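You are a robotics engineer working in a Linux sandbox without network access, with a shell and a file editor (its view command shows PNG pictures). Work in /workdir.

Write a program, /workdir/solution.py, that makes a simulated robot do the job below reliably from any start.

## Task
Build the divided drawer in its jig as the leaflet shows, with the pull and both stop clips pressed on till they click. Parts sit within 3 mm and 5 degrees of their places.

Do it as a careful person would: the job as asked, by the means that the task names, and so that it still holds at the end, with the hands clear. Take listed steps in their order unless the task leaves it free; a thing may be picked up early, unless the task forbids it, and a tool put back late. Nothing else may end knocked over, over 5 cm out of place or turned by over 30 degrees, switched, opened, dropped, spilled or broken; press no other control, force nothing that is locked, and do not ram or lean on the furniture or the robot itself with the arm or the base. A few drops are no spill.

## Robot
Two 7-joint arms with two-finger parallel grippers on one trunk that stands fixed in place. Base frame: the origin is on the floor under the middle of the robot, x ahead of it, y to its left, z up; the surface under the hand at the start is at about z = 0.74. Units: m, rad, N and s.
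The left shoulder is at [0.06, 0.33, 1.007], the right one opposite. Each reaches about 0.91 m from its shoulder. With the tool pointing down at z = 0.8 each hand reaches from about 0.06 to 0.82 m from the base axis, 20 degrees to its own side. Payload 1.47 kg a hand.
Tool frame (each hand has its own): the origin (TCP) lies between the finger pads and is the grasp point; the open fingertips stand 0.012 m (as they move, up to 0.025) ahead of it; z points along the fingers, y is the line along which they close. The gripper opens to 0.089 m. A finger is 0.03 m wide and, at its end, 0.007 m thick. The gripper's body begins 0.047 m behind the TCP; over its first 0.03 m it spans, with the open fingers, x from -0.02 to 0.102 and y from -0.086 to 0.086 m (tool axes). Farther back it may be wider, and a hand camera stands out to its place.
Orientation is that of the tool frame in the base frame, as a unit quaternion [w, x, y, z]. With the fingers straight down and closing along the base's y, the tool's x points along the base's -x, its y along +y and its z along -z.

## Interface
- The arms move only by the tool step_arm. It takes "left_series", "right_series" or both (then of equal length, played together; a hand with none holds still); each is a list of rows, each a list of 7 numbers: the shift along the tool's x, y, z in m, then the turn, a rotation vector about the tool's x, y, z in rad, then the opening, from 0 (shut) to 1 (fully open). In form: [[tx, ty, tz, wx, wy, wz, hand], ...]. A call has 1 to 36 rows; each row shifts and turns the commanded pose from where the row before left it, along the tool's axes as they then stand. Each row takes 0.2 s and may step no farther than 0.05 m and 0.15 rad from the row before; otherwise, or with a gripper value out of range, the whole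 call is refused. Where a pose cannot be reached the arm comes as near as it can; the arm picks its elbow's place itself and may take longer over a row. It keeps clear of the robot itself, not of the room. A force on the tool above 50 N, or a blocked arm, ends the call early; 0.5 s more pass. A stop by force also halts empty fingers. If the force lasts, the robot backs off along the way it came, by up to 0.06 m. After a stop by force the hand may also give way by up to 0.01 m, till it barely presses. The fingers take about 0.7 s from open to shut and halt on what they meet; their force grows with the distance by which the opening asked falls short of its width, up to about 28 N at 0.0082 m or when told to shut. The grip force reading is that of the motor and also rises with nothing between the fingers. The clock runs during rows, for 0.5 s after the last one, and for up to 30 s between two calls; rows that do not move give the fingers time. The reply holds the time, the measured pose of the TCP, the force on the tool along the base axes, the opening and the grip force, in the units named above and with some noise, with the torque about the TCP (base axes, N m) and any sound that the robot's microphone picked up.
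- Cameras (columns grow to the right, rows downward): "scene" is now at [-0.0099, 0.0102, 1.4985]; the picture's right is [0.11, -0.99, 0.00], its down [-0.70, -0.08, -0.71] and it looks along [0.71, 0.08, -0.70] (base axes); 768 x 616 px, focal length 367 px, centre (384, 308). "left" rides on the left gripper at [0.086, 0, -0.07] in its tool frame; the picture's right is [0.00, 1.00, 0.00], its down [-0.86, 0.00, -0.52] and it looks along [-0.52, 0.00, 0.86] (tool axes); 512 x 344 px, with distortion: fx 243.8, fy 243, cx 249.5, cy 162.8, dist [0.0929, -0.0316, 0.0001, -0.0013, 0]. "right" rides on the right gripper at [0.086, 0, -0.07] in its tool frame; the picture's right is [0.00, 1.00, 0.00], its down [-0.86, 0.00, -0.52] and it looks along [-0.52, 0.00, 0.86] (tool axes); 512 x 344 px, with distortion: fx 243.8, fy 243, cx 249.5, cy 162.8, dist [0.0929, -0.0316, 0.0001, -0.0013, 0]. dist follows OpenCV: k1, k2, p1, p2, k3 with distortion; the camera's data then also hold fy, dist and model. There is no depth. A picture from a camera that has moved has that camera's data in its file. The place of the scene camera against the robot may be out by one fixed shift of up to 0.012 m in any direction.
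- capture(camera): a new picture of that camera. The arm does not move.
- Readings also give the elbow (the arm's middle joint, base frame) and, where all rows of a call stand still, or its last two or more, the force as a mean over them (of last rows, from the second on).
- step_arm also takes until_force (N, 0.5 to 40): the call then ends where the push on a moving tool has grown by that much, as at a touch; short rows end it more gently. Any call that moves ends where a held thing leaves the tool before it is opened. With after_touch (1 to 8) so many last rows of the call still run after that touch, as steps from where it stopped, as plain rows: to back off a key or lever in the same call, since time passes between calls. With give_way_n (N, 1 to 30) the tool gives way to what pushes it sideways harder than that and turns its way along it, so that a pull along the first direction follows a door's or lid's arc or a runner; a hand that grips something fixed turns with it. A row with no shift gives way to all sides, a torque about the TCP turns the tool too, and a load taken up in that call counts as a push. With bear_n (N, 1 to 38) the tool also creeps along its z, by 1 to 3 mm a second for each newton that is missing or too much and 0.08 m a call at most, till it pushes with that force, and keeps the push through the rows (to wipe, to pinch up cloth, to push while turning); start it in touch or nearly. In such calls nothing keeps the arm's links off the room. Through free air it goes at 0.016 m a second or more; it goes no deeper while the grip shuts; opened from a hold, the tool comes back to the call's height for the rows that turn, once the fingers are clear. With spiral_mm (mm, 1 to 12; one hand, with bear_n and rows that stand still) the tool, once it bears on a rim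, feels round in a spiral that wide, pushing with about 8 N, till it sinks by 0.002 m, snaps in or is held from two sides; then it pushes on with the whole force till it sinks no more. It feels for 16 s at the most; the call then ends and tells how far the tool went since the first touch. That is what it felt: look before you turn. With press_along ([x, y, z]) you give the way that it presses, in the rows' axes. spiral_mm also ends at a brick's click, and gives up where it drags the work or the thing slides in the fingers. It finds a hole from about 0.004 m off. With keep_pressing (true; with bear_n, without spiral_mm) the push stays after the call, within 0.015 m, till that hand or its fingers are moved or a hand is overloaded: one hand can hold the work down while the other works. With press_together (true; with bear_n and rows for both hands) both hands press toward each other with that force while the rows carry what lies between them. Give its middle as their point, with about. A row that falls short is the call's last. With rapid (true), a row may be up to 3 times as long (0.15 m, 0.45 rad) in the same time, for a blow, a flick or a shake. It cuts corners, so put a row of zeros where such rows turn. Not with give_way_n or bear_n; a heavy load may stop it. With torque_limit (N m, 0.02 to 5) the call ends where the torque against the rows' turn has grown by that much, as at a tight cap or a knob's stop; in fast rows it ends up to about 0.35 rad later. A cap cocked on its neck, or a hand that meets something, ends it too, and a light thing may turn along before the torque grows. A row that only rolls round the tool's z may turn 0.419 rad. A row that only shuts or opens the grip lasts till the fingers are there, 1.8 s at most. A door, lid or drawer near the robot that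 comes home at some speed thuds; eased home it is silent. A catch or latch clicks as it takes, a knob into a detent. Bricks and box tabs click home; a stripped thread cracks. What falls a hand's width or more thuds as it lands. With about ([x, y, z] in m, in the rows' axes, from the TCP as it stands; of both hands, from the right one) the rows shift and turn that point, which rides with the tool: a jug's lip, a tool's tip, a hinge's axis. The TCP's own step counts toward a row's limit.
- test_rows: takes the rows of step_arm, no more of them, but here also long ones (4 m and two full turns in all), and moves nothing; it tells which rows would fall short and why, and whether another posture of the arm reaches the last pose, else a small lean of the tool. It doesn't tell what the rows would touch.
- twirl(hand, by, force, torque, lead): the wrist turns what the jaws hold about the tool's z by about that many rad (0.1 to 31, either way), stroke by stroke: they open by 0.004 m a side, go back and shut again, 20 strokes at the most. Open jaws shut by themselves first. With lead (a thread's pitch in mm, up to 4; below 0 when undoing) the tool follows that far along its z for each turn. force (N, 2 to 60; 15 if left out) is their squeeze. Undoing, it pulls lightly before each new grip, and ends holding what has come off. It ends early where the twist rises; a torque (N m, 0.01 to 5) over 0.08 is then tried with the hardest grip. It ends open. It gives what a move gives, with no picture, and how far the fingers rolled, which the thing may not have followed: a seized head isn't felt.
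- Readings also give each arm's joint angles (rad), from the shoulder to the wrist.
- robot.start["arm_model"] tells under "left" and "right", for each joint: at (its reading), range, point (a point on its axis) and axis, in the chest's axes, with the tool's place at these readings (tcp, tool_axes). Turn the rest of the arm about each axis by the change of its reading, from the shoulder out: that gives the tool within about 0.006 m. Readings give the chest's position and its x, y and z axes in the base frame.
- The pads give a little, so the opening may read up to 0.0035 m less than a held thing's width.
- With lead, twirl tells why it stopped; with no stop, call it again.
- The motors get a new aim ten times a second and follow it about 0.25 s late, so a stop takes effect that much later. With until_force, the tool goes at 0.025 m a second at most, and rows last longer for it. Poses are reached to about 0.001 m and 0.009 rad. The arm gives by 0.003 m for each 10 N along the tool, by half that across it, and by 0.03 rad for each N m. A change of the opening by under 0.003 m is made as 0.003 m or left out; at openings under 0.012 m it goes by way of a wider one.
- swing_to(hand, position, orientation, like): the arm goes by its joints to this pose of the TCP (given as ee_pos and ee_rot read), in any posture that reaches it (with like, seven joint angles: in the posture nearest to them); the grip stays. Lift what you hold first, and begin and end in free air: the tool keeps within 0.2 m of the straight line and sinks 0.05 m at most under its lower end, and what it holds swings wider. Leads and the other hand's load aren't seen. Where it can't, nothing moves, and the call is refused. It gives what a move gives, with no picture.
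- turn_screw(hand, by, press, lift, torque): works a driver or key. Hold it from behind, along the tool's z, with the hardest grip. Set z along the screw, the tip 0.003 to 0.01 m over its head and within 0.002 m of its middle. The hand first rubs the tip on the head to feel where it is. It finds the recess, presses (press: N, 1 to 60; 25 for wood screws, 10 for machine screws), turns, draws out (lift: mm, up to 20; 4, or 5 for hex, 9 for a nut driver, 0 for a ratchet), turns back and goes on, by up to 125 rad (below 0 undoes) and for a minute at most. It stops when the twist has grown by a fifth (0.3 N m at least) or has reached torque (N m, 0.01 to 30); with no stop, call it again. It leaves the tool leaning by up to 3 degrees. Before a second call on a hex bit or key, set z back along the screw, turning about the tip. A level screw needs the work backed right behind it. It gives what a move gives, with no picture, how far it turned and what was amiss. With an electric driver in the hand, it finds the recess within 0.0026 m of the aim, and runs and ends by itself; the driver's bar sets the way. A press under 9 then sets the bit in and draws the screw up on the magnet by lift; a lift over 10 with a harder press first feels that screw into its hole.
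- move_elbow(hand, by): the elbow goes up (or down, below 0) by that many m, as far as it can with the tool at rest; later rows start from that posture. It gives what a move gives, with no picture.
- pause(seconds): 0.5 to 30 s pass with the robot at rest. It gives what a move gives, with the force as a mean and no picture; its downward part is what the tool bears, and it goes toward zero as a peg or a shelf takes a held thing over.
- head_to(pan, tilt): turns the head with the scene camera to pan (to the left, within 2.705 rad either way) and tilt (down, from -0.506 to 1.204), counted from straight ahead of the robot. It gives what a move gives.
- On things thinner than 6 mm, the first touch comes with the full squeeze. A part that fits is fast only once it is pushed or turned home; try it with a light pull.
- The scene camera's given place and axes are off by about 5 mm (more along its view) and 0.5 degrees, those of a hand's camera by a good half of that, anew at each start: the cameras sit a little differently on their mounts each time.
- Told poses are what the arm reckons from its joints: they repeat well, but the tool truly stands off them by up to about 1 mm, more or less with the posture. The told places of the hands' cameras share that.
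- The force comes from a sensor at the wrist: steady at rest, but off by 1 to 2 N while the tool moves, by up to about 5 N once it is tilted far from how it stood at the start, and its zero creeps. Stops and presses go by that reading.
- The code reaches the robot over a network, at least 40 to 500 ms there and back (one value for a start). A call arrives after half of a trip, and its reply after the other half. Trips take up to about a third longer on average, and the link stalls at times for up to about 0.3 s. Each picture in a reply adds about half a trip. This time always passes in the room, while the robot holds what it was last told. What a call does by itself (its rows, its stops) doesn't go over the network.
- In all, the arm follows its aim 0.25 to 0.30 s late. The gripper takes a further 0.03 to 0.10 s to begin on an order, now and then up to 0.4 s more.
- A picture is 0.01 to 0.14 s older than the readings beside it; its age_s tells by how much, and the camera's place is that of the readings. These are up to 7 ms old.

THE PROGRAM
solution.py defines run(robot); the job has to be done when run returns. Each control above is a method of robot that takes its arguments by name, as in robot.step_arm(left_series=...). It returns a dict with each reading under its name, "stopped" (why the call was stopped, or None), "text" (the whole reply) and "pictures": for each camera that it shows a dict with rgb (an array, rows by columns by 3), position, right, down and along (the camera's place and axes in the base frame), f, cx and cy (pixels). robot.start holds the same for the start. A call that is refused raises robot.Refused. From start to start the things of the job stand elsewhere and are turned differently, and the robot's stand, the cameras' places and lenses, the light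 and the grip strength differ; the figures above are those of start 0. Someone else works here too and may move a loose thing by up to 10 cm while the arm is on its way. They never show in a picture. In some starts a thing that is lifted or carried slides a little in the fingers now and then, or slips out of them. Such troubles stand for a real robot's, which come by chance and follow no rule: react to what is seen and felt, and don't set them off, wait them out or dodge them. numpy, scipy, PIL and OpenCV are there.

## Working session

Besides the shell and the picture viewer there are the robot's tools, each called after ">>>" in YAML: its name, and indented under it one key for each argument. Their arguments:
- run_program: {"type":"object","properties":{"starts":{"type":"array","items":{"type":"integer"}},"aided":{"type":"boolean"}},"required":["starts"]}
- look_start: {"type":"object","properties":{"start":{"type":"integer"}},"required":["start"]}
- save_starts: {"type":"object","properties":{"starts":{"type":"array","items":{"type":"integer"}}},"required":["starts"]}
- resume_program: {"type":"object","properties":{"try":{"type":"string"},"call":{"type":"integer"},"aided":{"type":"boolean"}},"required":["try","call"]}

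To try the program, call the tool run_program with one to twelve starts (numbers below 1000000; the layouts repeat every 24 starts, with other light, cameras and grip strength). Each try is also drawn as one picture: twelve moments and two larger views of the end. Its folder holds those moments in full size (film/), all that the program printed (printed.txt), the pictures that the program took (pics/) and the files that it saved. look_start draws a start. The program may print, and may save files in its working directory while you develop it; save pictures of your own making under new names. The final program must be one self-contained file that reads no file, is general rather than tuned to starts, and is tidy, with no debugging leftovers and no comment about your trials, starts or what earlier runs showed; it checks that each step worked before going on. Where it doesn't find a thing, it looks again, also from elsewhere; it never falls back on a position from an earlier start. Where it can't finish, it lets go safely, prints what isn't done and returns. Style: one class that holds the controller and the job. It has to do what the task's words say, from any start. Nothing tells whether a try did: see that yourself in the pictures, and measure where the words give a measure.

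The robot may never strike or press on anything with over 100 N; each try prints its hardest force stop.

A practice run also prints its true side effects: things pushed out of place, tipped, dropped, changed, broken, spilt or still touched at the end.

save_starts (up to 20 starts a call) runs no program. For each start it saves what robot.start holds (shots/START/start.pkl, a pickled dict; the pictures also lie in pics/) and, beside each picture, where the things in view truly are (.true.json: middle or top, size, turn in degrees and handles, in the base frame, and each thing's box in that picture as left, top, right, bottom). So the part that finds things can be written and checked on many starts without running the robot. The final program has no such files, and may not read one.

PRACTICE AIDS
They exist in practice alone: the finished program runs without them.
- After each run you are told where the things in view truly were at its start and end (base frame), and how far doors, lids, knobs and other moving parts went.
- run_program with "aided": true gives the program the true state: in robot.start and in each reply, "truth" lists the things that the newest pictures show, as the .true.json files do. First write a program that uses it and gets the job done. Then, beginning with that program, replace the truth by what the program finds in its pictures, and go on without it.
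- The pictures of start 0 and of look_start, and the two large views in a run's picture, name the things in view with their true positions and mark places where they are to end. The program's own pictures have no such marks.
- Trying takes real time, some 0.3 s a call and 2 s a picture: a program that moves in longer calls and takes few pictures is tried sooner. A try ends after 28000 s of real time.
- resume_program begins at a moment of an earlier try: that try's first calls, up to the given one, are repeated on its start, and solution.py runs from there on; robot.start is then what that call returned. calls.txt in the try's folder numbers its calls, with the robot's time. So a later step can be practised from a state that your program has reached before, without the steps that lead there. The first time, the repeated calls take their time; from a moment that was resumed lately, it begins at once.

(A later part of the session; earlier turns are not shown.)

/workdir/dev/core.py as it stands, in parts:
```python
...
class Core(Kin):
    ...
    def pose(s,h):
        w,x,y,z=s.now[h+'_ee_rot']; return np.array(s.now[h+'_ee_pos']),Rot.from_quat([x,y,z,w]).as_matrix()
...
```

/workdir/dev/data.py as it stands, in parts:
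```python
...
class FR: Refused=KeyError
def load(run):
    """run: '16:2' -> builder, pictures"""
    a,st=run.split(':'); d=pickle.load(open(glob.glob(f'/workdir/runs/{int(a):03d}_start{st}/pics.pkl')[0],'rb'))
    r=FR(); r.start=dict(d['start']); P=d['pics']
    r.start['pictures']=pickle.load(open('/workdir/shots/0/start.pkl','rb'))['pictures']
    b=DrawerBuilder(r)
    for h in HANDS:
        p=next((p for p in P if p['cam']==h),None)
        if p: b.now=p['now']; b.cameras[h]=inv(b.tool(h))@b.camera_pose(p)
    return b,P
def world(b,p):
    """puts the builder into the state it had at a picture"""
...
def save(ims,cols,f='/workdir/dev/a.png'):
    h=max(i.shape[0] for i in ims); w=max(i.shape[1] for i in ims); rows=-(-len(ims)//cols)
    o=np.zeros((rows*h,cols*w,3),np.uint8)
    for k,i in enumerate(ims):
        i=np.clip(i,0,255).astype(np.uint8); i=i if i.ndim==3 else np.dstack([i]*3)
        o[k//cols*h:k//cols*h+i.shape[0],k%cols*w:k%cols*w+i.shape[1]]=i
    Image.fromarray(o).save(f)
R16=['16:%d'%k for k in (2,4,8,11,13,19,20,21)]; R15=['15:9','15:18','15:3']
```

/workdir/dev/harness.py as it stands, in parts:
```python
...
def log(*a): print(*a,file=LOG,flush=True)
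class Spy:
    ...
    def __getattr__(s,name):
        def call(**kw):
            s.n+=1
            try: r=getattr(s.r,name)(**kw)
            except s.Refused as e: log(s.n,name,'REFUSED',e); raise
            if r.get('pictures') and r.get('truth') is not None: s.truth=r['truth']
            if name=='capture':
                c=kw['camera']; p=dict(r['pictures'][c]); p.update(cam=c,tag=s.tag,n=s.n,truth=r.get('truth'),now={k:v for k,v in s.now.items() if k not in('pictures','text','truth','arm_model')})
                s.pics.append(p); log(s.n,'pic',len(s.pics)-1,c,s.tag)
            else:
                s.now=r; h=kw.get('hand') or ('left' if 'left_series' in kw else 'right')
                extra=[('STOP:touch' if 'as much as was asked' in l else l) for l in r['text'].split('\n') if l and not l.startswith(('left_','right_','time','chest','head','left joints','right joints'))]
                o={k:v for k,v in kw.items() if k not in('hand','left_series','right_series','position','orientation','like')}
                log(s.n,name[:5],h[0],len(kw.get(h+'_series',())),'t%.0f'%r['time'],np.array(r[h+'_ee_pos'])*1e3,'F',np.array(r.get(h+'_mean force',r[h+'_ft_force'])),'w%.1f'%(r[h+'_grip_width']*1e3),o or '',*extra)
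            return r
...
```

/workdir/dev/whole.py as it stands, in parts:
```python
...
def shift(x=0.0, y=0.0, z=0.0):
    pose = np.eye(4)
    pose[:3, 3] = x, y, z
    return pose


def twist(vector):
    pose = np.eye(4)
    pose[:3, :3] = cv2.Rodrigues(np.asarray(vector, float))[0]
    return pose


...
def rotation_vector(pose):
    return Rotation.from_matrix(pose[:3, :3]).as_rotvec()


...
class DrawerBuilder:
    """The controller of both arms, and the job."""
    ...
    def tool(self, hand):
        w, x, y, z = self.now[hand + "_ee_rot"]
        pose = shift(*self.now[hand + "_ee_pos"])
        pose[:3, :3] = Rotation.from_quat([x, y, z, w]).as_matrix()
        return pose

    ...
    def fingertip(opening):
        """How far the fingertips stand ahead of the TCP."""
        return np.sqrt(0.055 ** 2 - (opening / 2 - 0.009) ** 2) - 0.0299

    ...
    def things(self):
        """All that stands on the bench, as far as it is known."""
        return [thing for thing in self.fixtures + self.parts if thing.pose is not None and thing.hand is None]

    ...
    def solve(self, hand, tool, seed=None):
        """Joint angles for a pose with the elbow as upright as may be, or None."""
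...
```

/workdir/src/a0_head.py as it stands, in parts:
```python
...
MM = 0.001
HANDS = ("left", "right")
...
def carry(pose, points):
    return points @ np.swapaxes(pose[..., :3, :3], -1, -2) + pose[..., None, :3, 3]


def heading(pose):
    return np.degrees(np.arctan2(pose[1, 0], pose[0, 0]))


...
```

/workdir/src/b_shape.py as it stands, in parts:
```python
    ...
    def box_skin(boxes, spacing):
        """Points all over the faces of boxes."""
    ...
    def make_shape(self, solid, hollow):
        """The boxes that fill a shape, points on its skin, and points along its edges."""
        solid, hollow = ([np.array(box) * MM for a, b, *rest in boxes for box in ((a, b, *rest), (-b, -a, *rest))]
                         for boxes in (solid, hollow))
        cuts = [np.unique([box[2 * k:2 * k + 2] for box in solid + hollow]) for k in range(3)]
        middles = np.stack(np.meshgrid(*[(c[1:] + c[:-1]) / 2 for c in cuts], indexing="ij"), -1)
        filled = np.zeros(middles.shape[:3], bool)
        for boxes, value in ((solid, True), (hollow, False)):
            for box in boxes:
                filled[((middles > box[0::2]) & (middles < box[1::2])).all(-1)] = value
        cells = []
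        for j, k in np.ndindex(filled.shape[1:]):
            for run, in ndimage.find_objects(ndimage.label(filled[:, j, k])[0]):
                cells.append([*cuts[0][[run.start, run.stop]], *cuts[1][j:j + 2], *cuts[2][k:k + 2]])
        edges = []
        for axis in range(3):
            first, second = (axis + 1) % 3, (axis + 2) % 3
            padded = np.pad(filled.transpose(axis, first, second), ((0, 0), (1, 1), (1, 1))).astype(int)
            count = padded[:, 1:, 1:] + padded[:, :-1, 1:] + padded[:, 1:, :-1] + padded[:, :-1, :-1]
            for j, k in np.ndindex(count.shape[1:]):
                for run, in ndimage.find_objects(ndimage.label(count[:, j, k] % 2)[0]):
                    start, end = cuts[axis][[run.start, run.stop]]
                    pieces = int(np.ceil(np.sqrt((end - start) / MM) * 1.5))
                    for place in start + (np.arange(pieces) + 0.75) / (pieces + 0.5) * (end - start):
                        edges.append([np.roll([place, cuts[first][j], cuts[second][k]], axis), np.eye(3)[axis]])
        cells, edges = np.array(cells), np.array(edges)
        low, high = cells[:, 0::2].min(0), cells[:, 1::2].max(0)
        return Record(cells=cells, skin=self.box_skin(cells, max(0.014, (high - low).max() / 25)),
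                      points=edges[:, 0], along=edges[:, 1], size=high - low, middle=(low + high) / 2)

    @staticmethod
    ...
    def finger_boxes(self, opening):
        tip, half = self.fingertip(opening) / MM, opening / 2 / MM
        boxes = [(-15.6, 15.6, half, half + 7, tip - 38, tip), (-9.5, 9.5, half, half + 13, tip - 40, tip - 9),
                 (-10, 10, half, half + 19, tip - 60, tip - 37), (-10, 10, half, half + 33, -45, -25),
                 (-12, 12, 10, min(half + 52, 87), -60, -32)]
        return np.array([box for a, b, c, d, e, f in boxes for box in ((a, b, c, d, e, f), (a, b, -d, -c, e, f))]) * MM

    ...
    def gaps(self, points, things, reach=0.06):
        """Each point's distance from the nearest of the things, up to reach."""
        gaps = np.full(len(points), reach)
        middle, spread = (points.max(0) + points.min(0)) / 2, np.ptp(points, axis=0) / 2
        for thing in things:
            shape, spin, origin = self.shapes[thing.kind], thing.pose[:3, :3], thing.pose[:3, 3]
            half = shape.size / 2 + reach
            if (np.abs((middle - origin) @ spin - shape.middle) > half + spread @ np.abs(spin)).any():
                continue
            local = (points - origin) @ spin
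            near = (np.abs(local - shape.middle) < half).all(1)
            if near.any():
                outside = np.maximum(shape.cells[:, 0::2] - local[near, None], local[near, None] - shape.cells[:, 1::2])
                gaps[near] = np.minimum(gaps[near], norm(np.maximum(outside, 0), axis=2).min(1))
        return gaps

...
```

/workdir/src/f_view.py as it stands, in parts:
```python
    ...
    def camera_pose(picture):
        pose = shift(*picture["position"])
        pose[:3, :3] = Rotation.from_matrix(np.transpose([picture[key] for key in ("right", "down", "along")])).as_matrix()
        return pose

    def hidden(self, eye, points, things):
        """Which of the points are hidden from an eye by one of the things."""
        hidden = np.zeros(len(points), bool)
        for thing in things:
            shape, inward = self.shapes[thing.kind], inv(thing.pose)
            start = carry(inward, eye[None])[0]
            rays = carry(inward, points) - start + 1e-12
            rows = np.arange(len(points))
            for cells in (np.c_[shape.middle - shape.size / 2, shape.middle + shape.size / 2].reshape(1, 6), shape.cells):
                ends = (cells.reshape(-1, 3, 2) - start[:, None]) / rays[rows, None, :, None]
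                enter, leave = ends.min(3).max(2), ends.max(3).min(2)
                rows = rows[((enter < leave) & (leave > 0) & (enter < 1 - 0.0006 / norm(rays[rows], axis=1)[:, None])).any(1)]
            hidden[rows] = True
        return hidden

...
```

View /workdir/dev/a.png

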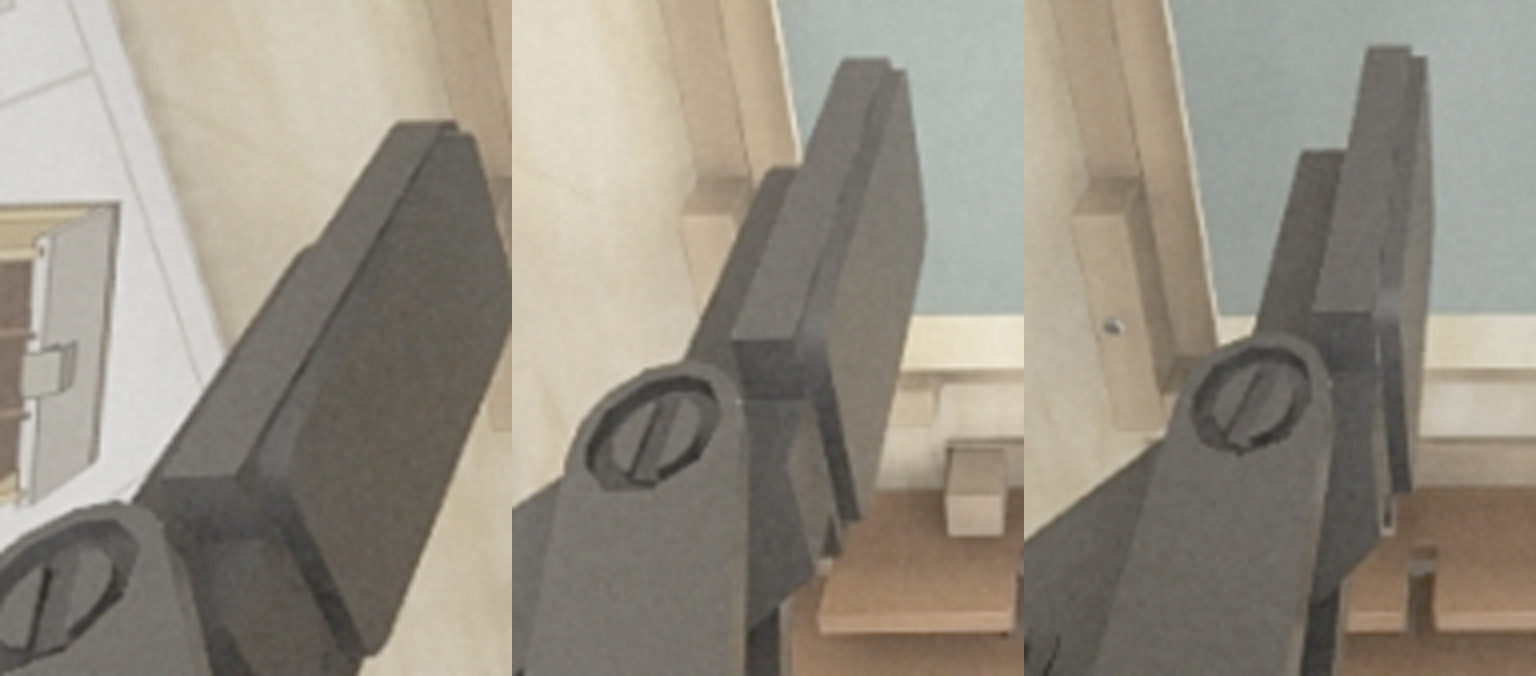

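```bash
cd /workdir; python3 - <<'E'
def sub(f,a,b):
    s=open(f).read(); assert s.count(a)==1,(f,a,s.count(a)); open(f,'w').write(s.replace(a,b))
sub('src/b_shape.py','''                    pieces = int(np.ceil(np.sqrt((end - start) / MM) * 1.5))
                    for place in start + (np.arange(pieces) + 0.75) / (pieces + 0.5) * (end - start):
                        edges.append([np.roll([place, cuts[first][j], cuts[second][k]], axis), np.eye(3)[axis]])
        cells, edges = np.array(cells), np.array(edges)
        low, high = cells[:, 0::2].min(0), cells[:, 1::2].max(0)
        return Record(cells=cells, skin=self.box_skin(cells, max(0.014, (high - low).max() / 25)),
                      points=edges[:, 0], along=edges[:, 1], size=high - low, middle=(low + high) / 2)
''','''                    edges.append([np.roll([end, cuts[first][j], cuts[second][k]], axis)
                                  for end in cuts[axis][[run.start, run.stop]]])
        cells = np.array(cells)
        low, high = cells[:, 0::2].min(0), cells[:, 1::2].max(0)
        return Record(cells=cells, skin=self.box_skin(cells, max(0.014, (high - low).max() / 25)),
                      edges=np.array(edges), size=high - low, middle=(low + high) / 2)
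''')
sub('src/b_shape.py','''                    start, end = cuts[axis][[run.start, run.stop]]
''','')
sub('src/b_shape.py','and points along its edges','and the ends of its edges')
sub('src/a0_head.py','''def heading(''','''def unit(vectors):
    return vectors / (norm(vectors, axis=-1, keepdims=True) + 1e-12)


def nudges(frame, steps):
    """Motions by these steps (a shift and a rotation vector each) along and about a frame's axes."""
    poses = np.tile(np.eye(4), (len(steps), 1, 1))
    poses[:, :3, :3], poses[:, :3, 3] = Rotation.from_rotvec(steps[:, 3:]).as_matrix(), steps[:, :3]
    return frame @ poses @ inv(frame)


def spread(x, y, z, roll=0.0, pitch=0.0, yaw=0.0):
    """How far a pose may be off, from millimetres and degrees."""
    return np.r_[np.array([x, y, z]) * MM, np.radians([roll, pitch, yaw])] + 1e-7


def heading(''')
sub('src/b_shape.py','middle, spread = (points','middle, extent = (points')
sub('src/b_shape.py','half + spread @','half + extent @')
s=open('src/f_view.py').read()
a=s.index('    def hidden(')
s=s[:a]+'''    def see(self, camera):
        return self.make_view(camera, self.robot.capture(camera=camera)["pictures"][camera])

    def make_view(self, camera, picture):
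        """A picture freed of distortion, with its camera's true pose and the pixels that no finger covers."""
        lens = np.array([[picture["f"], 0, picture["cx"]], [0, picture.get("fy", picture["f"]), picture["cy"]], [0, 0, 1]])
        rgb, distortion = np.asarray(picture["rgb"], np.float32), np.array(picture.get("dist", np.zeros(5)), float)
        maps = cv2.initUndistortRectifyMap(lens, distortion, None, lens, rgb.shape[1::-1], cv2.CV_32FC1)
        free = cv2.remap(np.ones(rgb.shape[:2], np.uint8), *maps, cv2.INTER_NEAREST)
        view = Record(camera=camera, pose=self.camera_pose(picture) @ self.mounts[camera], lens=lens, maps={},
                      image=np.clip(cv2.remap(rgb, *maps, cv2.INTER_CUBIC, borderMode=cv2.BORDER_REPLICATE), 0, 255))
        if camera in HANDS:
            view.tool, view.opening = view.pose @ inv(self.cameras[camera] @ self.mounts[camera]), self.width(camera)
            free[self.cover(view, view.tool, self.finger_boxes(view.opening)) > 0] = 0
        view.free = cv2.erode(free, np.ones((5, 5), np.uint8), borderValue=0, borderType=cv2.BORDER_CONSTANT) > 0
        return view

    @staticmethod
    def project(view, points):
        """Pixels and depths of points."""
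        local = (points - view.pose[:3, 3]) @ (view.pose[:3, :3] @ view.lens.T)
        return local[..., :2] / np.maximum(local[..., 2:], 0.005), local[..., 2]

    @staticmethod
    def cast(view, pixels, height):
        """The points at a height that pixels show."""
        rays = np.c_[pixels, np.ones(len(pixels))] @ inv(view.lens).T @ view.pose[:3, :3].T
        return view.pose[:3, 3] + rays * (height - view.pose[2, 3]) / np.minimum(rays[:, 2:], -1e-3)

    @staticmethod
    def pick(image, pixels):
        """An image's values at the nearest pixels; those outside get the values of its border."""
        columns, rows = (np.clip(pixels[..., k] + 0.5, 0, image.shape[1 - k] - 1).astype(int) for k in (0, 1))
        return image[rows, columns]

    def cover(self, view, pose, boxes):
        """The pixels that boxes cover."""
        mask = np.zeros(view.image.shape[:2], np.uint8)
        for box in boxes:
            pixels, depths = self.project(view, carry(pose, np.array(list(itertools.product(*box.reshape(3, 2))))))
            if depths.max() > 0.02:
                cv2.fillConvexPoly(mask, cv2.convexHull(np.round(pixels * 4).astype(np.int32)), 1, shift=2)
        return mask

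'''+s[a:]
open('src/f_view.py','w').write(s)
open('src/g_fit.py','w').write('''    # ------------------------------------------------------------------ fitting shapes to pictures

    def trace(self, view, edges, spacing):
        """Points along edges, about `spacing` pixels apart in a view, and the edges' directions there."""
        lengths = norm(edges[:, 1] - edges[:, 0], axis=1)
        counts = np.ceil(np.clip(lengths / 0.0007, 1, 200)).astype(int)
        owner = np.repeat(np.arange(len(edges)), counts)
        shares = (np.arange(len(owner)) - (np.cumsum(counts) - counts)[owner] + 0.5) / counts[owner]
        steps = ((edges[:, 1] - edges[:, 0]) / counts[:, None])[owner]
        points = edges[owner, 0] + steps * (shares * counts[owner])[:, None]
        pixels, depths = self.project(view, points)
        sizes = norm(self.project(view, points + steps)[0] - pixels, axis=1)
        inner = (0.5 - np.abs(shares - 0.5)) * counts[owner] * sizes > 1
        shown = inner & (depths > 0.03) & (np.abs(pixels / view.image.shape[1::-1] - 0.5) < 0.49).all(1)
        weights = shown * np.minimum(sizes / spacing * np.clip(60 / (sizes * counts[owner] + 1), 1, 4) ** 0.5, 1)
        chosen = np.diff(np.floor(np.cumsum(weights)), prepend=0) > 0
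        return points[chosen], unit(steps[chosen])

    def outline(self, view, thing, others=(), spacing=4.0):
        """The points of a thing's edges that a view shows. Where they are its rim, it lies to their left."""
        eye = view.pose[:3, 3]
        points, along = self.trace(view, carry(thing.pose, self.shapes[thing.kind].edges), spacing)
        facing = ~self.hidden(eye, points, [thing])
        points, along = points[facing], along[facing]
        shown = self.pick(view.free, self.project(view, points)[0]) & ~self.hidden(eye, points, others)
        points, along = points[shown], along[shown]
        across = unit(np.cross(along, points - eye)) * 0.004 * norm(points - eye, axis=1, keepdims=True)
        left, right = self.hidden(eye, eye + 9 * (np.vstack([points + across, points - across]) - eye), [thing]).reshape(2, -1)
        return Record(view=view, points=points, along=np.where(left[:, None], along, -along), rim=left != right,
                      missing=np.sum(~shown))

    def measure(self, view, points, along, reach):
        """For points on edges: how far (pixels) the picture's nearest clear edge lies to their left, how clear
        it is, and by how many pixels a shift of the point would take it to the left."""
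        pixels, depths = self.project(view, points)
        ahead = unit(self.project(view, points + along * 1e-4)[0] - pixels)
        left = np.c_[ahead[:, 1], -ahead[:, 0]]
        steps = np.arange(-reach - 1, reach + 1.1, 0.5)
        grid = (pixels[:, None] + steps[:, None] * left[:, None]).astype(np.float32)
        colours = np.mean([cv2.remap(view.image, grid + np.float32(k * ahead[:, None]), None, cv2.INTER_CUBIC)
                           for k in (-1, 0, 1)], axis=0)
        slopes = norm(colours[:, 2:] - colours[:, :-2], axis=2)
        clarity = slopes[:, 1:-1] / (colours.mean((1, 2))[:, None] + 60) * 25
        peaks = (slopes[:, 1:-1] >= slopes[:, 2:]) & (slopes[:, 1:-1] > slopes[:, :-2])
        best = np.argmax(peaks * clarity / (1 + 0.5 * clarity) * np.exp(-(steps[2:-2] / reach) ** 2), axis=1)
        rows = np.arange(len(points))
        before, peak, after = (slopes[rows, best + k] for k in range(3))
        misses = steps[best + 2] + np.clip(0.25 * (after - before) / (2 * peak - before - after + 1e-6), -0.25, 0.25)
        gains = np.c_[left, -(left * pixels).sum(1)] @ view.lens @ view.pose[:3, :3].T / depths[:, None]
        return misses, (peaks * clarity ** 2 / (1 + clarity ** 2))[rows, best], gains

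    def align(self, outlines, frame, doubt, reaches=(3, 2, 1.5), play=0.0):
        """The motion that lays outlines on their pictures' edges, and the share of their points that then lie on one.

        `doubt` is how far they may be off along and about the frame's axes; each camera but the last may be off by `play`.
        """
        outlines = [outline for outline in outlines if len(outline.points)]
        if not outlines:
            return np.eye(4), 0.0
        scale = np.r_[doubt, np.full(3 * len(outlines) - 3, play + 1e-7)]
        state = np.zeros(len(scale))
        for reach in reaches:
            motion, shifts = nudges(frame, state[None, :6])[0], np.r_[state[6:], 0, 0, 0].reshape(-1, 3)
            blocks = []
            for k, outline in enumerate(outlines):
                points = carry(motion, outline.points) + shifts[k]
                misses, clarity, gains = self.measure(outline.view, points, outline.along @ motion[:3, :3].T, reach)
                slopes = np.zeros((len(points), len(outlines) + 2, 3))
                slopes[:, 0], slopes[:, 1] = gains @ frame[:3, :3], np.cross(points - frame[:3, 3], gains) @ frame[:3, :3]
                slopes[:, k + 2] = gains
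                blocks.append(np.c_[misses, clarity, slopes.reshape(len(points), -1)[:, :-3] * scale])
            table = np.vstack(blocks)
            misses, clarity, slopes = table[:, 0], table[:, 1], table[:, 2:]
            step = np.zeros(len(scale))
            for width in (reach, reach / 2, reach / 3, reach / 3):
                weights = clarity / (1 + ((misses - slopes @ step) / width) ** 2) ** 2
                step = np.linalg.solve(slopes.T * weights @ slopes + np.eye(len(scale)),
                                       slopes.T @ (weights * misses) - state / scale)
            state += step * scale
        return nudges(frame, state[None, :6])[0], np.mean(clarity * (np.abs(misses - slopes @ step) < 0.8))

''')
E
cat > dev/t.py <<'E'
from data import *
for r in R16[:4]:
    b,P=load(r); o=[]
    for h in HANDS:
        M=np.array([(inv((setattr(b,'now',p['now']),b.tool(h))[1])@b.camera_pose(p))[:3,3] for p in P if p['cam']==h])*1e3
        o+=[M.mean(0),M.std(0)]
    print(r,*o)
E
cd dev; python3 t.py
```

```text
16:2 [ 85.87  -0.34 -69.56] [0.51 0.49 0.31] [ 86.21  -0.13 -69.41] [0.29 0.3  0.22]
16:4 [ 86.3    0.33 -69.54] [0.54 0.47 0.18] [ 86.11   0.05 -69.47] [0.26 0.32 0.22]
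16:8 [ 86.5   -0.04 -69.44] [0.4  0.44 0.29] [ 86.22  -0.11 -69.45] [0.26 0.23 0.19]
16:11 [ 86.39  -0.49 -69.47] [0.56 0.33 0.28] [ 86.22  -0.1  -69.41] [0.32 0.25 0.22]
```

```bash
cd /workdir; python3 - <<'E'
s=open('dev/data.py').read()
a=s.index("    for h in HANDS:\n        p=next"); b=s.index("    return b,P")
s=s[:a]+"    b.cameras=NOM\n"+s[b:]
s=s.replace("def load(run):","S0=pickle.load(open('/workdir/shots/0/start.pkl','rb')); r0=FR(); r0.start=S0; NOM=DrawerBuilder(r0).cameras\ndef load(run):").replace("pickle.load(open('/workdir/shots/0/start.pkl','rb'))['pictures']","S0['pictures']")
s+='''def view(b,p):
    b.now=p['now']; return b.make_view(p['cam'],p)
def draw(b,v,outs,sc=2,box=None,cols=((255,0,0),(0,255,255),(255,0,255),(0,0,255))):
    im=cv2.resize(v.image,None,fx=sc,fy=sc,interpolation=cv2.INTER_CUBIC).clip(0,255).astype(np.uint8)
    for k,P in enumerate(outs):
        for u in b.project(v,P)[0]:
            if abs(u).max()<2000: cv2.circle(im,tuple(np.round(((u+.5)*sc-.5)*16).astype(int).tolist()),12,cols[k%4],-1,cv2.LINE_AA,4)
    return im if box is None else im[max(0,int(box[1]*sc)):int(box[3]*sc),max(0,int(box[0]*sc)):int(box[2]*sc)]
'''
open('dev/data.py','w').write(s)
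E
cat > dev/fing.py <<'E'
from data import *
print(NOM['left'],NOM['right'][:3,3]*1e3)
# lines: (x,y,z) from, to  relative (0,half,tip), mm
L=np.array([[(15.6,7,-33),(15.6,7,-3)],[(15.6,3,0),(15.6,6,0)],[(-11,0,-1),(11,0,-1)],[(-14.6,0,-34),(-14.6,0,-5)],[(9.5,10,-9),(9.5,12,-9)],[(9.5,13,-27),(9.5,13,-11)]],float)
if os.path.exists('fl.npy'): L=np.load('fl.npy')
def lines(b,w,sg,L): return (L*MM+[0,w/2,b.fingertip(w)])*[1,sg,1]
def use(k,w): return k<4 or w<.055
D=[]
for r in R16+R15:
    b,P=load(r)
    for h in HANDS:
        ps=[p for p in P if p['cam']==h and (p['tag'].startswith(('felt','w','rack')))]
        world(b,ps[0]); D.append(Record(b=b,h=h,r=r,ps=ps,V=[view(b,p) for p in ps],J=b.jig.pose,mount=np.eye(4),arm=[np.zeros(6) for p in ps]))
def fout(d,v,L):
    o=[]
    for k in range(len(L)):
        for sg in(1,-1):
            if use(k,v.opening):
                P,A=d.b.trace(v,lines(d.b,v.opening,sg,L)[k:k+1],1.5); o.append((k,sg,P,A))
    return o
def tview(d,v): return Record(**{**vars(v),'pose':NOM[d.h]@d.mount})
if __name__=='__main__':
  for it,reach in enumerate((5,3,2,2,1.5,1.5) if not os.path.exists('fl.npy') else (3,2,1.5,1.5)):
    n=3*len(L); H=np.eye(n)/2.**2; g=np.zeros(n); keep=[]
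    for d in D:
        b=d.b
        if it==0:
            for rs in((8,6,4),(3,2)):
                outs=[Record(view=tview(d,v),points=P,along=A) for v in d.V for k,sg,P,A in fout(d,tview(d,v),L)]
                M,q=b.align(outs,NOM[d.h],spread(2,2,2,.3,.3,.3),rs); d.mount=inv(NOM[d.h])@inv(M)@NOM[d.h]@d.mount
        m=6+6*len(d.V); rows=[];res=[];W=[];kind=[]
        for i,v in enumerate(d.V):
            tv=tview(d,v); C=tv.pose
            for k,sg,P,A in fout(d,tv,L):
                if not len(P): continue
                e,c,G=b.measure(tv,P,A,reach); J=np.zeros((len(P),n+m)); J[:,3*k:3*k+3]=G*[1,sg,1]*MM
                J[:,n:n+3]=-G@C[:3,:3]*MM; J[:,n+3:n+6]=-np.cross(P-C[:3,3],G)@C[:3,:3]*np.pi/180
                rows.append(J);res.append(e);W.append(c);kind+=[k]*len(P)
            if d.ps[i]['tag'].startswith('w'): continue
            T=v.tool@shift(*d.arm[i][:3]*MM)@twist(np.radians(d.arm[i][3:])); wv=Record(**{**vars(v),'pose':T@NOM[d.h]@d.mount}); C=wv.pose
            world(b,d.ps[i]); E=b.shapes['felt'].edges; E=E[(E[:,:,2]>.013).all(1)]
            P,A=b.trace(wv,carry(d.J,E),5); ok=b.pick(v.free,b.project(wv,P)[0])&~b.hidden(C[:3,3],P,[t for t in b.things() if t.kind not in('felt','bottom')]); P,A=P[ok],A[ok]
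            if len(P):
                e,c,G=b.measure(wv,P,A,reach+(it<2)); J=np.zeros((len(P),n+m))
                J[:,n:n+3]=-G@C[:3,:3]*MM; J[:,n+3:n+6]=-np.cross(P-C[:3,3],G)@C[:3,:3]*np.pi/180
                J[:,n+6+6*i:n+9+6*i]=-G@T[:3,:3]*MM; J[:,n+9+6*i:n+12+6*i]=-np.cross(P-T[:3,3],G)@T[:3,:3]*np.pi/180
                rows.append(J);res.append(e);W.append(c);kind+=[9]*len(P)
        J=np.vstack(rows);e=np.hstack(res);w=np.hstack(W)/(1+(e/(reach/2))**2)**2*3; d.e=e;d.kind=np.array(kind)
        x0=np.r_[d.mount[:3,3]*1e3,np.degrees(rotation_vector(d.mount)),np.hstack(d.arm)]; pr=1/np.r_[[2]*3,[.4]*3,([.6]*3+[.05]*3)*len(d.V)]**2
        A=J.T*w@J; bb=J.T@(w*e); A[n:,n:]+=np.diag(pr); bb[n:]-=pr*x0
        Ai=inv(A[n:,n:]); H+=A[:n,:n]-A[:n,n:]@Ai@A[n:,:n]; g+=bb[:n]-A[:n,n:]@Ai@bb[n:]; keep.append((Ai,bb[n:],A[n:,:n]))
    dl=np.linalg.solve(H,g); L+=dl.reshape(-1,1,3)
    for d,(Ai,bb,B) in zip(D,keep):
        x=Ai@(bb-B@dl); d.mount=d.mount@shift(*x[:3]*MM)@twist(np.radians(x[3:6])); d.arm=[a+y for a,y in zip(d.arm,x[6:].reshape(-1,6))]
    e=np.hstack([d.e for d in D]); k=np.hstack([d.kind for d in D]); print(reach,[round(float(np.median(abs(e[k==j]))),2) for j in np.unique(k)])
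  print(L.reshape(-1,6)); np.save('fl.npy',L)
  M=np.array([np.r_[d.mount[:3,3]*1e3,np.degrees(rotation_vector(d.mount))] for d in D]); print('mount mean',M.mean(0),'sd',M.std(0)); print(M[:6])
  A=np.array([a for d in D for a in d.arm if a.any()]); print('arm',A.mean(0),A.std(0))
  pickle.dump({(d.r,d.h):d.mount for d in D},open('mounts.pkl','wb'))
  d=D[1]; save([draw(d.b,tview(d,v),[np.vstack([P for k,sg,P,A in fout(d,tview(d,v),L)])],4,(x,175,x+128,344)) for v,x in zip(d.V[1:4],(30,100,130))],3)
E
cd dev; rm -f fl.npy; time python3 fing.py
```

```text
[[-0.   -0.86 -0.52  0.09]
 [ 1.    0.   -0.   -0.  ]
 [ 0.   -0.52  0.86 -0.07]
 [ 0.    0.    0.    1.  ]] [ 86.4  -0.6 -69.4]
5 [0.28, 2.67, 0.15, 0.24, 2.19, 0.65, 0.86]
3 [0.43, 1.42, 0.15, 0.17, 1.03, 0.22, 0.24]
2 [0.37, 0.83, 0.14, 0.16, 0.6, 0.16, 0.18]
2 [0.26, 0.26, 0.14, 0.16, 0.63, 0.15, 0.17]
1.5 [0.2, 0.16, 0.14, 0.17, 0.61, 0.14, 0.16]
1.5 [0.18, 0.15, 0.14, 0.17, 0.62, 0.13, 0.16]
[[ 15.     7.07 -33.    15.     7.07  -3.  ]
 [ 14.69   3.    -1.38  14.69   6.    -1.38]
 [-11.     0.15  -0.53  11.     0.15  -0.53]
 [-15.71   0.16 -34.   -15.71   0.16  -5.  ]
 [ 10.3   10.   -11.54  10.3   12.   -11.54]
 [  6.94  13.99 -27.     6.94  13.99 -11.  ]]
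mount mean [ 0.46  1.52 -0.81  0.25  0.07  0.04] sd [2.25 1.27 3.17 0.28 0.95 0.62]
[[ 2.42  1.84 -0.82  0.37  0.02 -0.38]
 [-0.5   2.48  0.76  0.11  0.11  0.05]
 [ 0.87 -0.07 -5.75  0.27 -0.31 -0.16]
 [-3.27  1.48 -3.26  0.26  2.55  1.33]
 [ 0.2   0.9   2.2   0.11  0.09  0.24]
 [ 1.67  1.54 -0.63 -0.15  0.02  0.15]]
arm [-0.02 -0.5  -0.03  0.02 -0.   -0.01] [0.66 0.75 0.85 0.03 0.02 0.02]
real	0m10.005s
user	0m17.361s
sys	0m0.580s
```

View /workdir/dev/a.png

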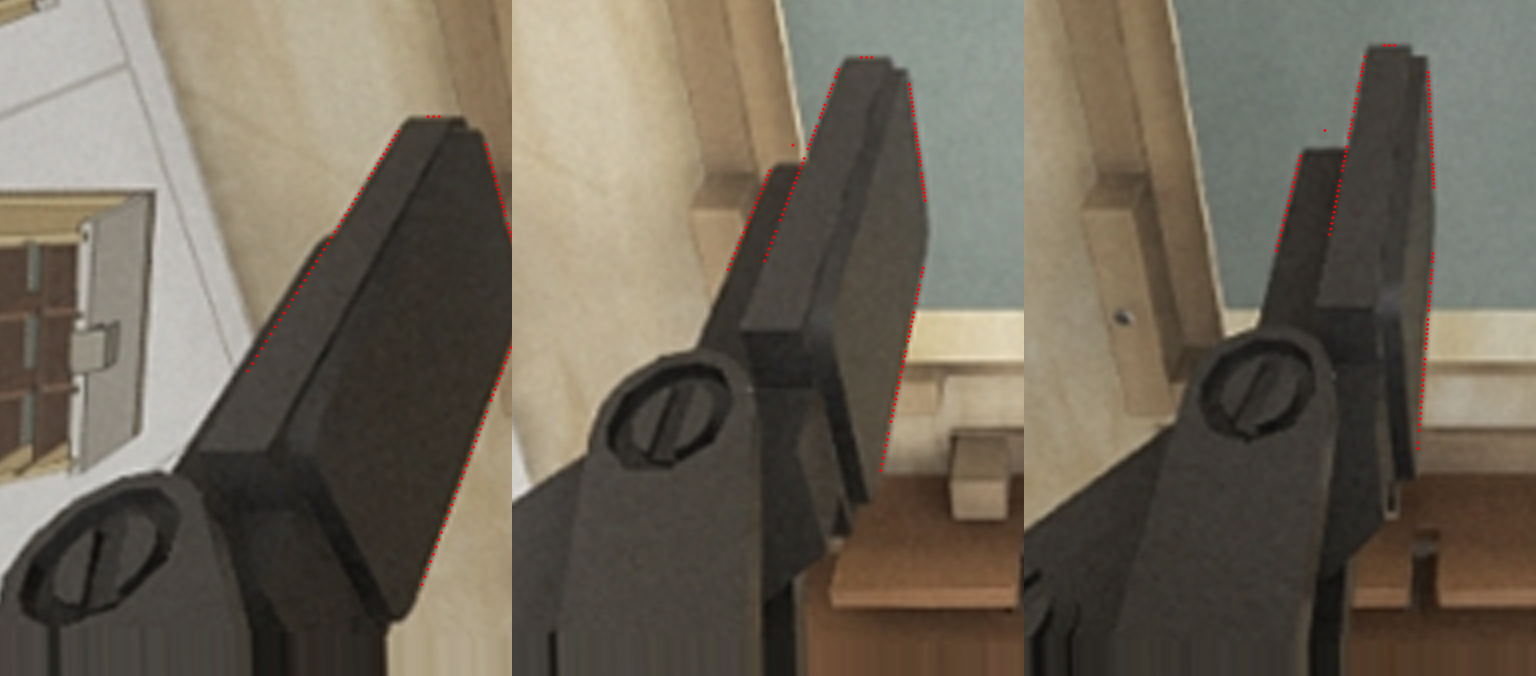

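```bash
cd /workdir; python3 - <<'E'
def sub(f,a,b):
    s=open(f).read(); assert s.count(a)==1,(f,a,s.count(a)); open(f,'w').write(s.replace(a,b))
sub('src/f_view.py','''        return self.make_view(camera, self.robot.capture(camera=camera)["pictures"][camera])
''','''        self.now = self.robot.capture(camera=camera)
        return self.make_view(camera, self.now["pictures"][camera])
''')
sub('src/f_view.py','view.pose @ inv(self.cameras[camera] @ self.mounts[camera]), self','self.tool(camera), self')
sub('dev/data.py',"NOM=DrawerBuilder(r0).cameras","N0=shift(.0862,0,-.0695); N0[:3,:3]=Rotation.from_matrix(np.transpose([[0,1,0],[-.8561,0,-.5168],[-.5168,0,.8561]])).as_matrix(); NOM=dict(left=N0,right=N0)")
sub('dev/data.py',"    b.cameras=NOM\n","""    b.cameras=NOM
    for p in P:
        if p['cam'] in HANDS:
            T=b.camera_pose(p)@inv(N0); x,y,z,w=Rotation.from_matrix(T[:3,:3]).as_quat(); p['now']={**p['now'],p['cam']+'_ee_pos':T[:3,3],p['cam']+'_ee_rot':[w,x,y,z]}
    if os.path.exists('/workdir/dev/mounts.pkl'):
        M=pickle.load(open('/workdir/dev/mounts.pkl','rb'))
        for h in HANDS+('scene',): b.mounts[h]=M.get((run,h),np.eye(4))
""")
sub('dev/harness.py',"now={k:v for k,v in s.now.items()","now={k:v for k,v in r.items()")
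E
rm dev/mounts.pkl dev/fl.npy; cat > dev/col.py <<'E'
from data import *
from collections import defaultdict
S=defaultdict(list); per=defaultdict(lambda: defaultdict(list))
for r in R16:
    b,P=load(r)
    for p in P:
        if not p['tag'].startswith(('felt','rack','loose','parked')): continue
        world(b,p); v=view(b,p); T=[t for t in b.things() if t.kind not in('bench','trunk')]
        im=cv2.GaussianBlur(v.image,(0,0),.8)+4; F=np.dstack([np.log(im[...,0]/im[...,1]),np.log(im[...,2]/im[...,1]),np.log(im.max(2))])
        k=np.ones((9,9) if p['cam']!='scene' else (5,5),np.uint8); C=[b.cover(v,t.pose,b.shapes[t.kind].cells) for t in T]; Dl=[cv2.dilate(c,k) for c in C]; tot=np.sum(Dl,0)
        bench=(b.cover(v,b.jig.pose,np.array([[x,x+.1,y,y+.1,-.001,0] for x in np.arange(-.22,.2,.1) for y in np.arange(-.6,.5,.1)]))>0)&(tot==0)&v.free
        if bench.sum()<3000: continue
        ref=np.median(F[bench],0); per[r][p['cam']].append(ref); S['bench'].append(F[bench][::50]-ref); S['finger'].append(F[cv2.erode(b.cover(v,v.tool,b.finger_boxes(v.opening)[:2]),k)>0][::20]-ref) if p['cam']!='scene' else 0
        for t,c,d in zip(T,C,Dl):
            m=(cv2.erode(c,k)>0)&v.free
            if t.kind in PANELS: m&=np.sum([dd for u,dd in zip(T,Dl) if u is not t and getattr(u,'colour',0)!=t.colour and u.kind in PANELS]+[0*d],0)==0; m&=b.cover(v,t.pose,b.shapes[t.kind].cells*[1,1,1,1,0,1]+[0,0,0,0,.03,0])>0
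            elif t.kind=='felt': m&=tot<=3
            elif t.kind in('jig','rack'): m&=tot==d
            else: m&=tot==d
            if m.sum()>10: x=F[m]-ref; S[getattr(t,'colour',t.kind)].append(x[np.random.randint(len(x),size=200)])
for k,x in S.items():
    x=np.vstack(x); print('%8s'%k,*[np.percentile(x[:,j],[2,20,50,80,98]) for j in range(3)])
for r in per: print(r,*[(np.mean(x,0),np.std(x,0)) for c,x in per[r].items()][:2])
pickle.dump(dict(S),open('col.pkl','wb'))
im=np.full((900,900,3),255,np.uint8)
for k,c in dict(bench=(200,180,140),jig=(120,90,50),rack=(150,120,90),brown=(130,50,20),pale=(230,220,0),white=(170,170,255),felt=(0,150,150),grey=(90,90,90),green=(0,200,0),yellow=(200,160,0),blue=(0,0,255),orange=(255,100,0)).items():
    x=np.vstack(S[k]); x=x[np.random.randint(len(x),size=1500)]
    for u,w,_ in x: cv2.circle(im,(int(450+u*400),int(300-w*400)),1,c,-1)
for g in np.arange(-1,1.1,.5): cv2.line(im,(int(450+g*400),0),(int(450+g*400),900),(0,0,0)); cv2.line(im,(0,int(300-g*400)),(900,int(300-g*400)),(0,0,0))
save([im],1)
E
cd dev; python3 col.py | sed 's/array//g'
```

```text
   bench [-0.02 -0.01 -0.    0.02  0.07] [-0.11 -0.03  0.    0.02  0.06] [-0.36 -0.06  0.    0.03  0.09]
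     jig [0.03 0.06 0.09 0.12 0.17] [-0.26 -0.16 -0.12 -0.09 -0.03] [-0.86 -0.5  -0.27 -0.16 -0.03]
    felt [-0.15 -0.13 -0.12 -0.1   0.  ] [-0.04  0.05  0.07  0.09  0.12] [-0.6  -0.38 -0.29 -0.22 -0.11]
 leaflet [-0.11 -0.04 -0.03  0.    0.1 ] [-0.16 -0.    0.07  0.1   0.14] [-0.79 -0.26 -0.03  0.05  0.11]
    rack [0.06 0.09 0.11 0.14 0.21] [-0.3  -0.15 -0.11 -0.08 -0.03] [-1.45 -0.96 -0.72 -0.46 -0.22]
    pale [-0.02  0.    0.06  0.16  0.22] [-0.41 -0.29 -0.17 -0.02  0.04] [-0.92 -0.54 -0.12  0.03  0.13]
   white [-0.07 -0.06 -0.05 -0.03 -0.01] [0.06 0.1  0.12 0.14 0.17] [-0.64 -0.3  -0.1   0.04  0.15]
   brown [0.08 0.17 0.24 0.28 0.33] [-0.38 -0.27 -0.19 -0.1   0.01] [-1.35 -0.95 -0.73 -0.34 -0.09]
   green [-0.78 -0.59 -0.45 -0.36 -0.07] [-0.64 -0.39 -0.3  -0.22 -0.08] [-1.96 -1.15 -0.66 -0.34 -0.11]
  yellow [0.02 0.08 0.15 0.23 0.35] [-2.15 -1.27 -0.91 -0.66 -0.14] [-1.16 -0.55 -0.25 -0.08  0.07]
    blue [-0.72 -0.54 -0.4  -0.28 -0.06] [0.12 0.34 0.44 0.56 0.75] [-1.78 -0.98 -0.57 -0.25 -0.03]
    grey [-0.06 -0.04 -0.03 -0.    0.04] [-0.05  0.03  0.07  0.1   0.15] [-0.55 -0.26 -0.09  0.09  0.18]
  orange [0.12 0.22 0.34 0.49 0.65] [-1.18 -0.82 -0.62 -0.35 -0.13] [-0.7  -0.28 -0.08  0.03  0.1 ]
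  finger [-0.03  0.01  0.04  0.07  0.12] [-0.13 -0.07 -0.03  0.02  0.08] [-2.08 -1.35 -1.13 -0.98 -0.77]
16:2 (([ 0.1 , -0.21,  5.29], dtype=float32), ([0., 0., 0.], dtype=float32)) (([ 0.09, -0.17,  5.37], dtype=float32), ([0.01, 0.02, 0.06], dtype=float32))
16:4 (([ 0.07, -0.21,  5.28], dtype=float32), ([0., 0., 0.], dtype=float32)) (([ 0.07, -0.19,  5.2 ], dtype=float32), ([0.02, 0.04, 0.08], dtype=float32))
16:8 (([ 0.08, -0.24,  5.3 ], dtype=float32), ([0., 0., 0.], dtype=float32)) (([ 0.1 , -0.2 ,  5.36], dtype=float32), ([0.02, 0.03, 0.09], dtype=float32))
16:11 (([ 0.06, -0.18,  5.28], dtype=float32), ([0., 0., 0.], dtype=float32)) (([ 0.04, -0.14,  5.31], dtype=float32), ([0.01, 0.02, 0.07], dtype=float32))
16:13 (([ 0.02, -0.08,  5.18], dtype=float32), ([0., 0., 0.], dtype=float32)) (([ 0.05, -0.06,  5.24], dtype=float32), ([0.01, 0.02, 0.08], dtype=float32))
16:19 (([ 0.08, -0.17,  5.18], dtype=float32), ([0., 0., 0.], dtype=float32)) (([ 0.06, -0.14,  5.25], dtype=float32), ([0.01, 0.02, 0.07], dtype=float32))
16:20 (([ 0.08, -0.15,  5.22], dtype=float32), ([0., 0., 0.], dtype=float32)) (([ 0.09, -0.18,  5.31], dtype=float32), ([0.01, 0.01, 0.06], dtype=float32))
16:21 (([ 0.07, -0.15,  5.19], dtype=float32), ([0., 0., 0.], dtype=float32)) (([ 0.06, -0.12,  5.33], dtype=float32), ([0.01, 0.01, 0.05], dtype=float32))
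```

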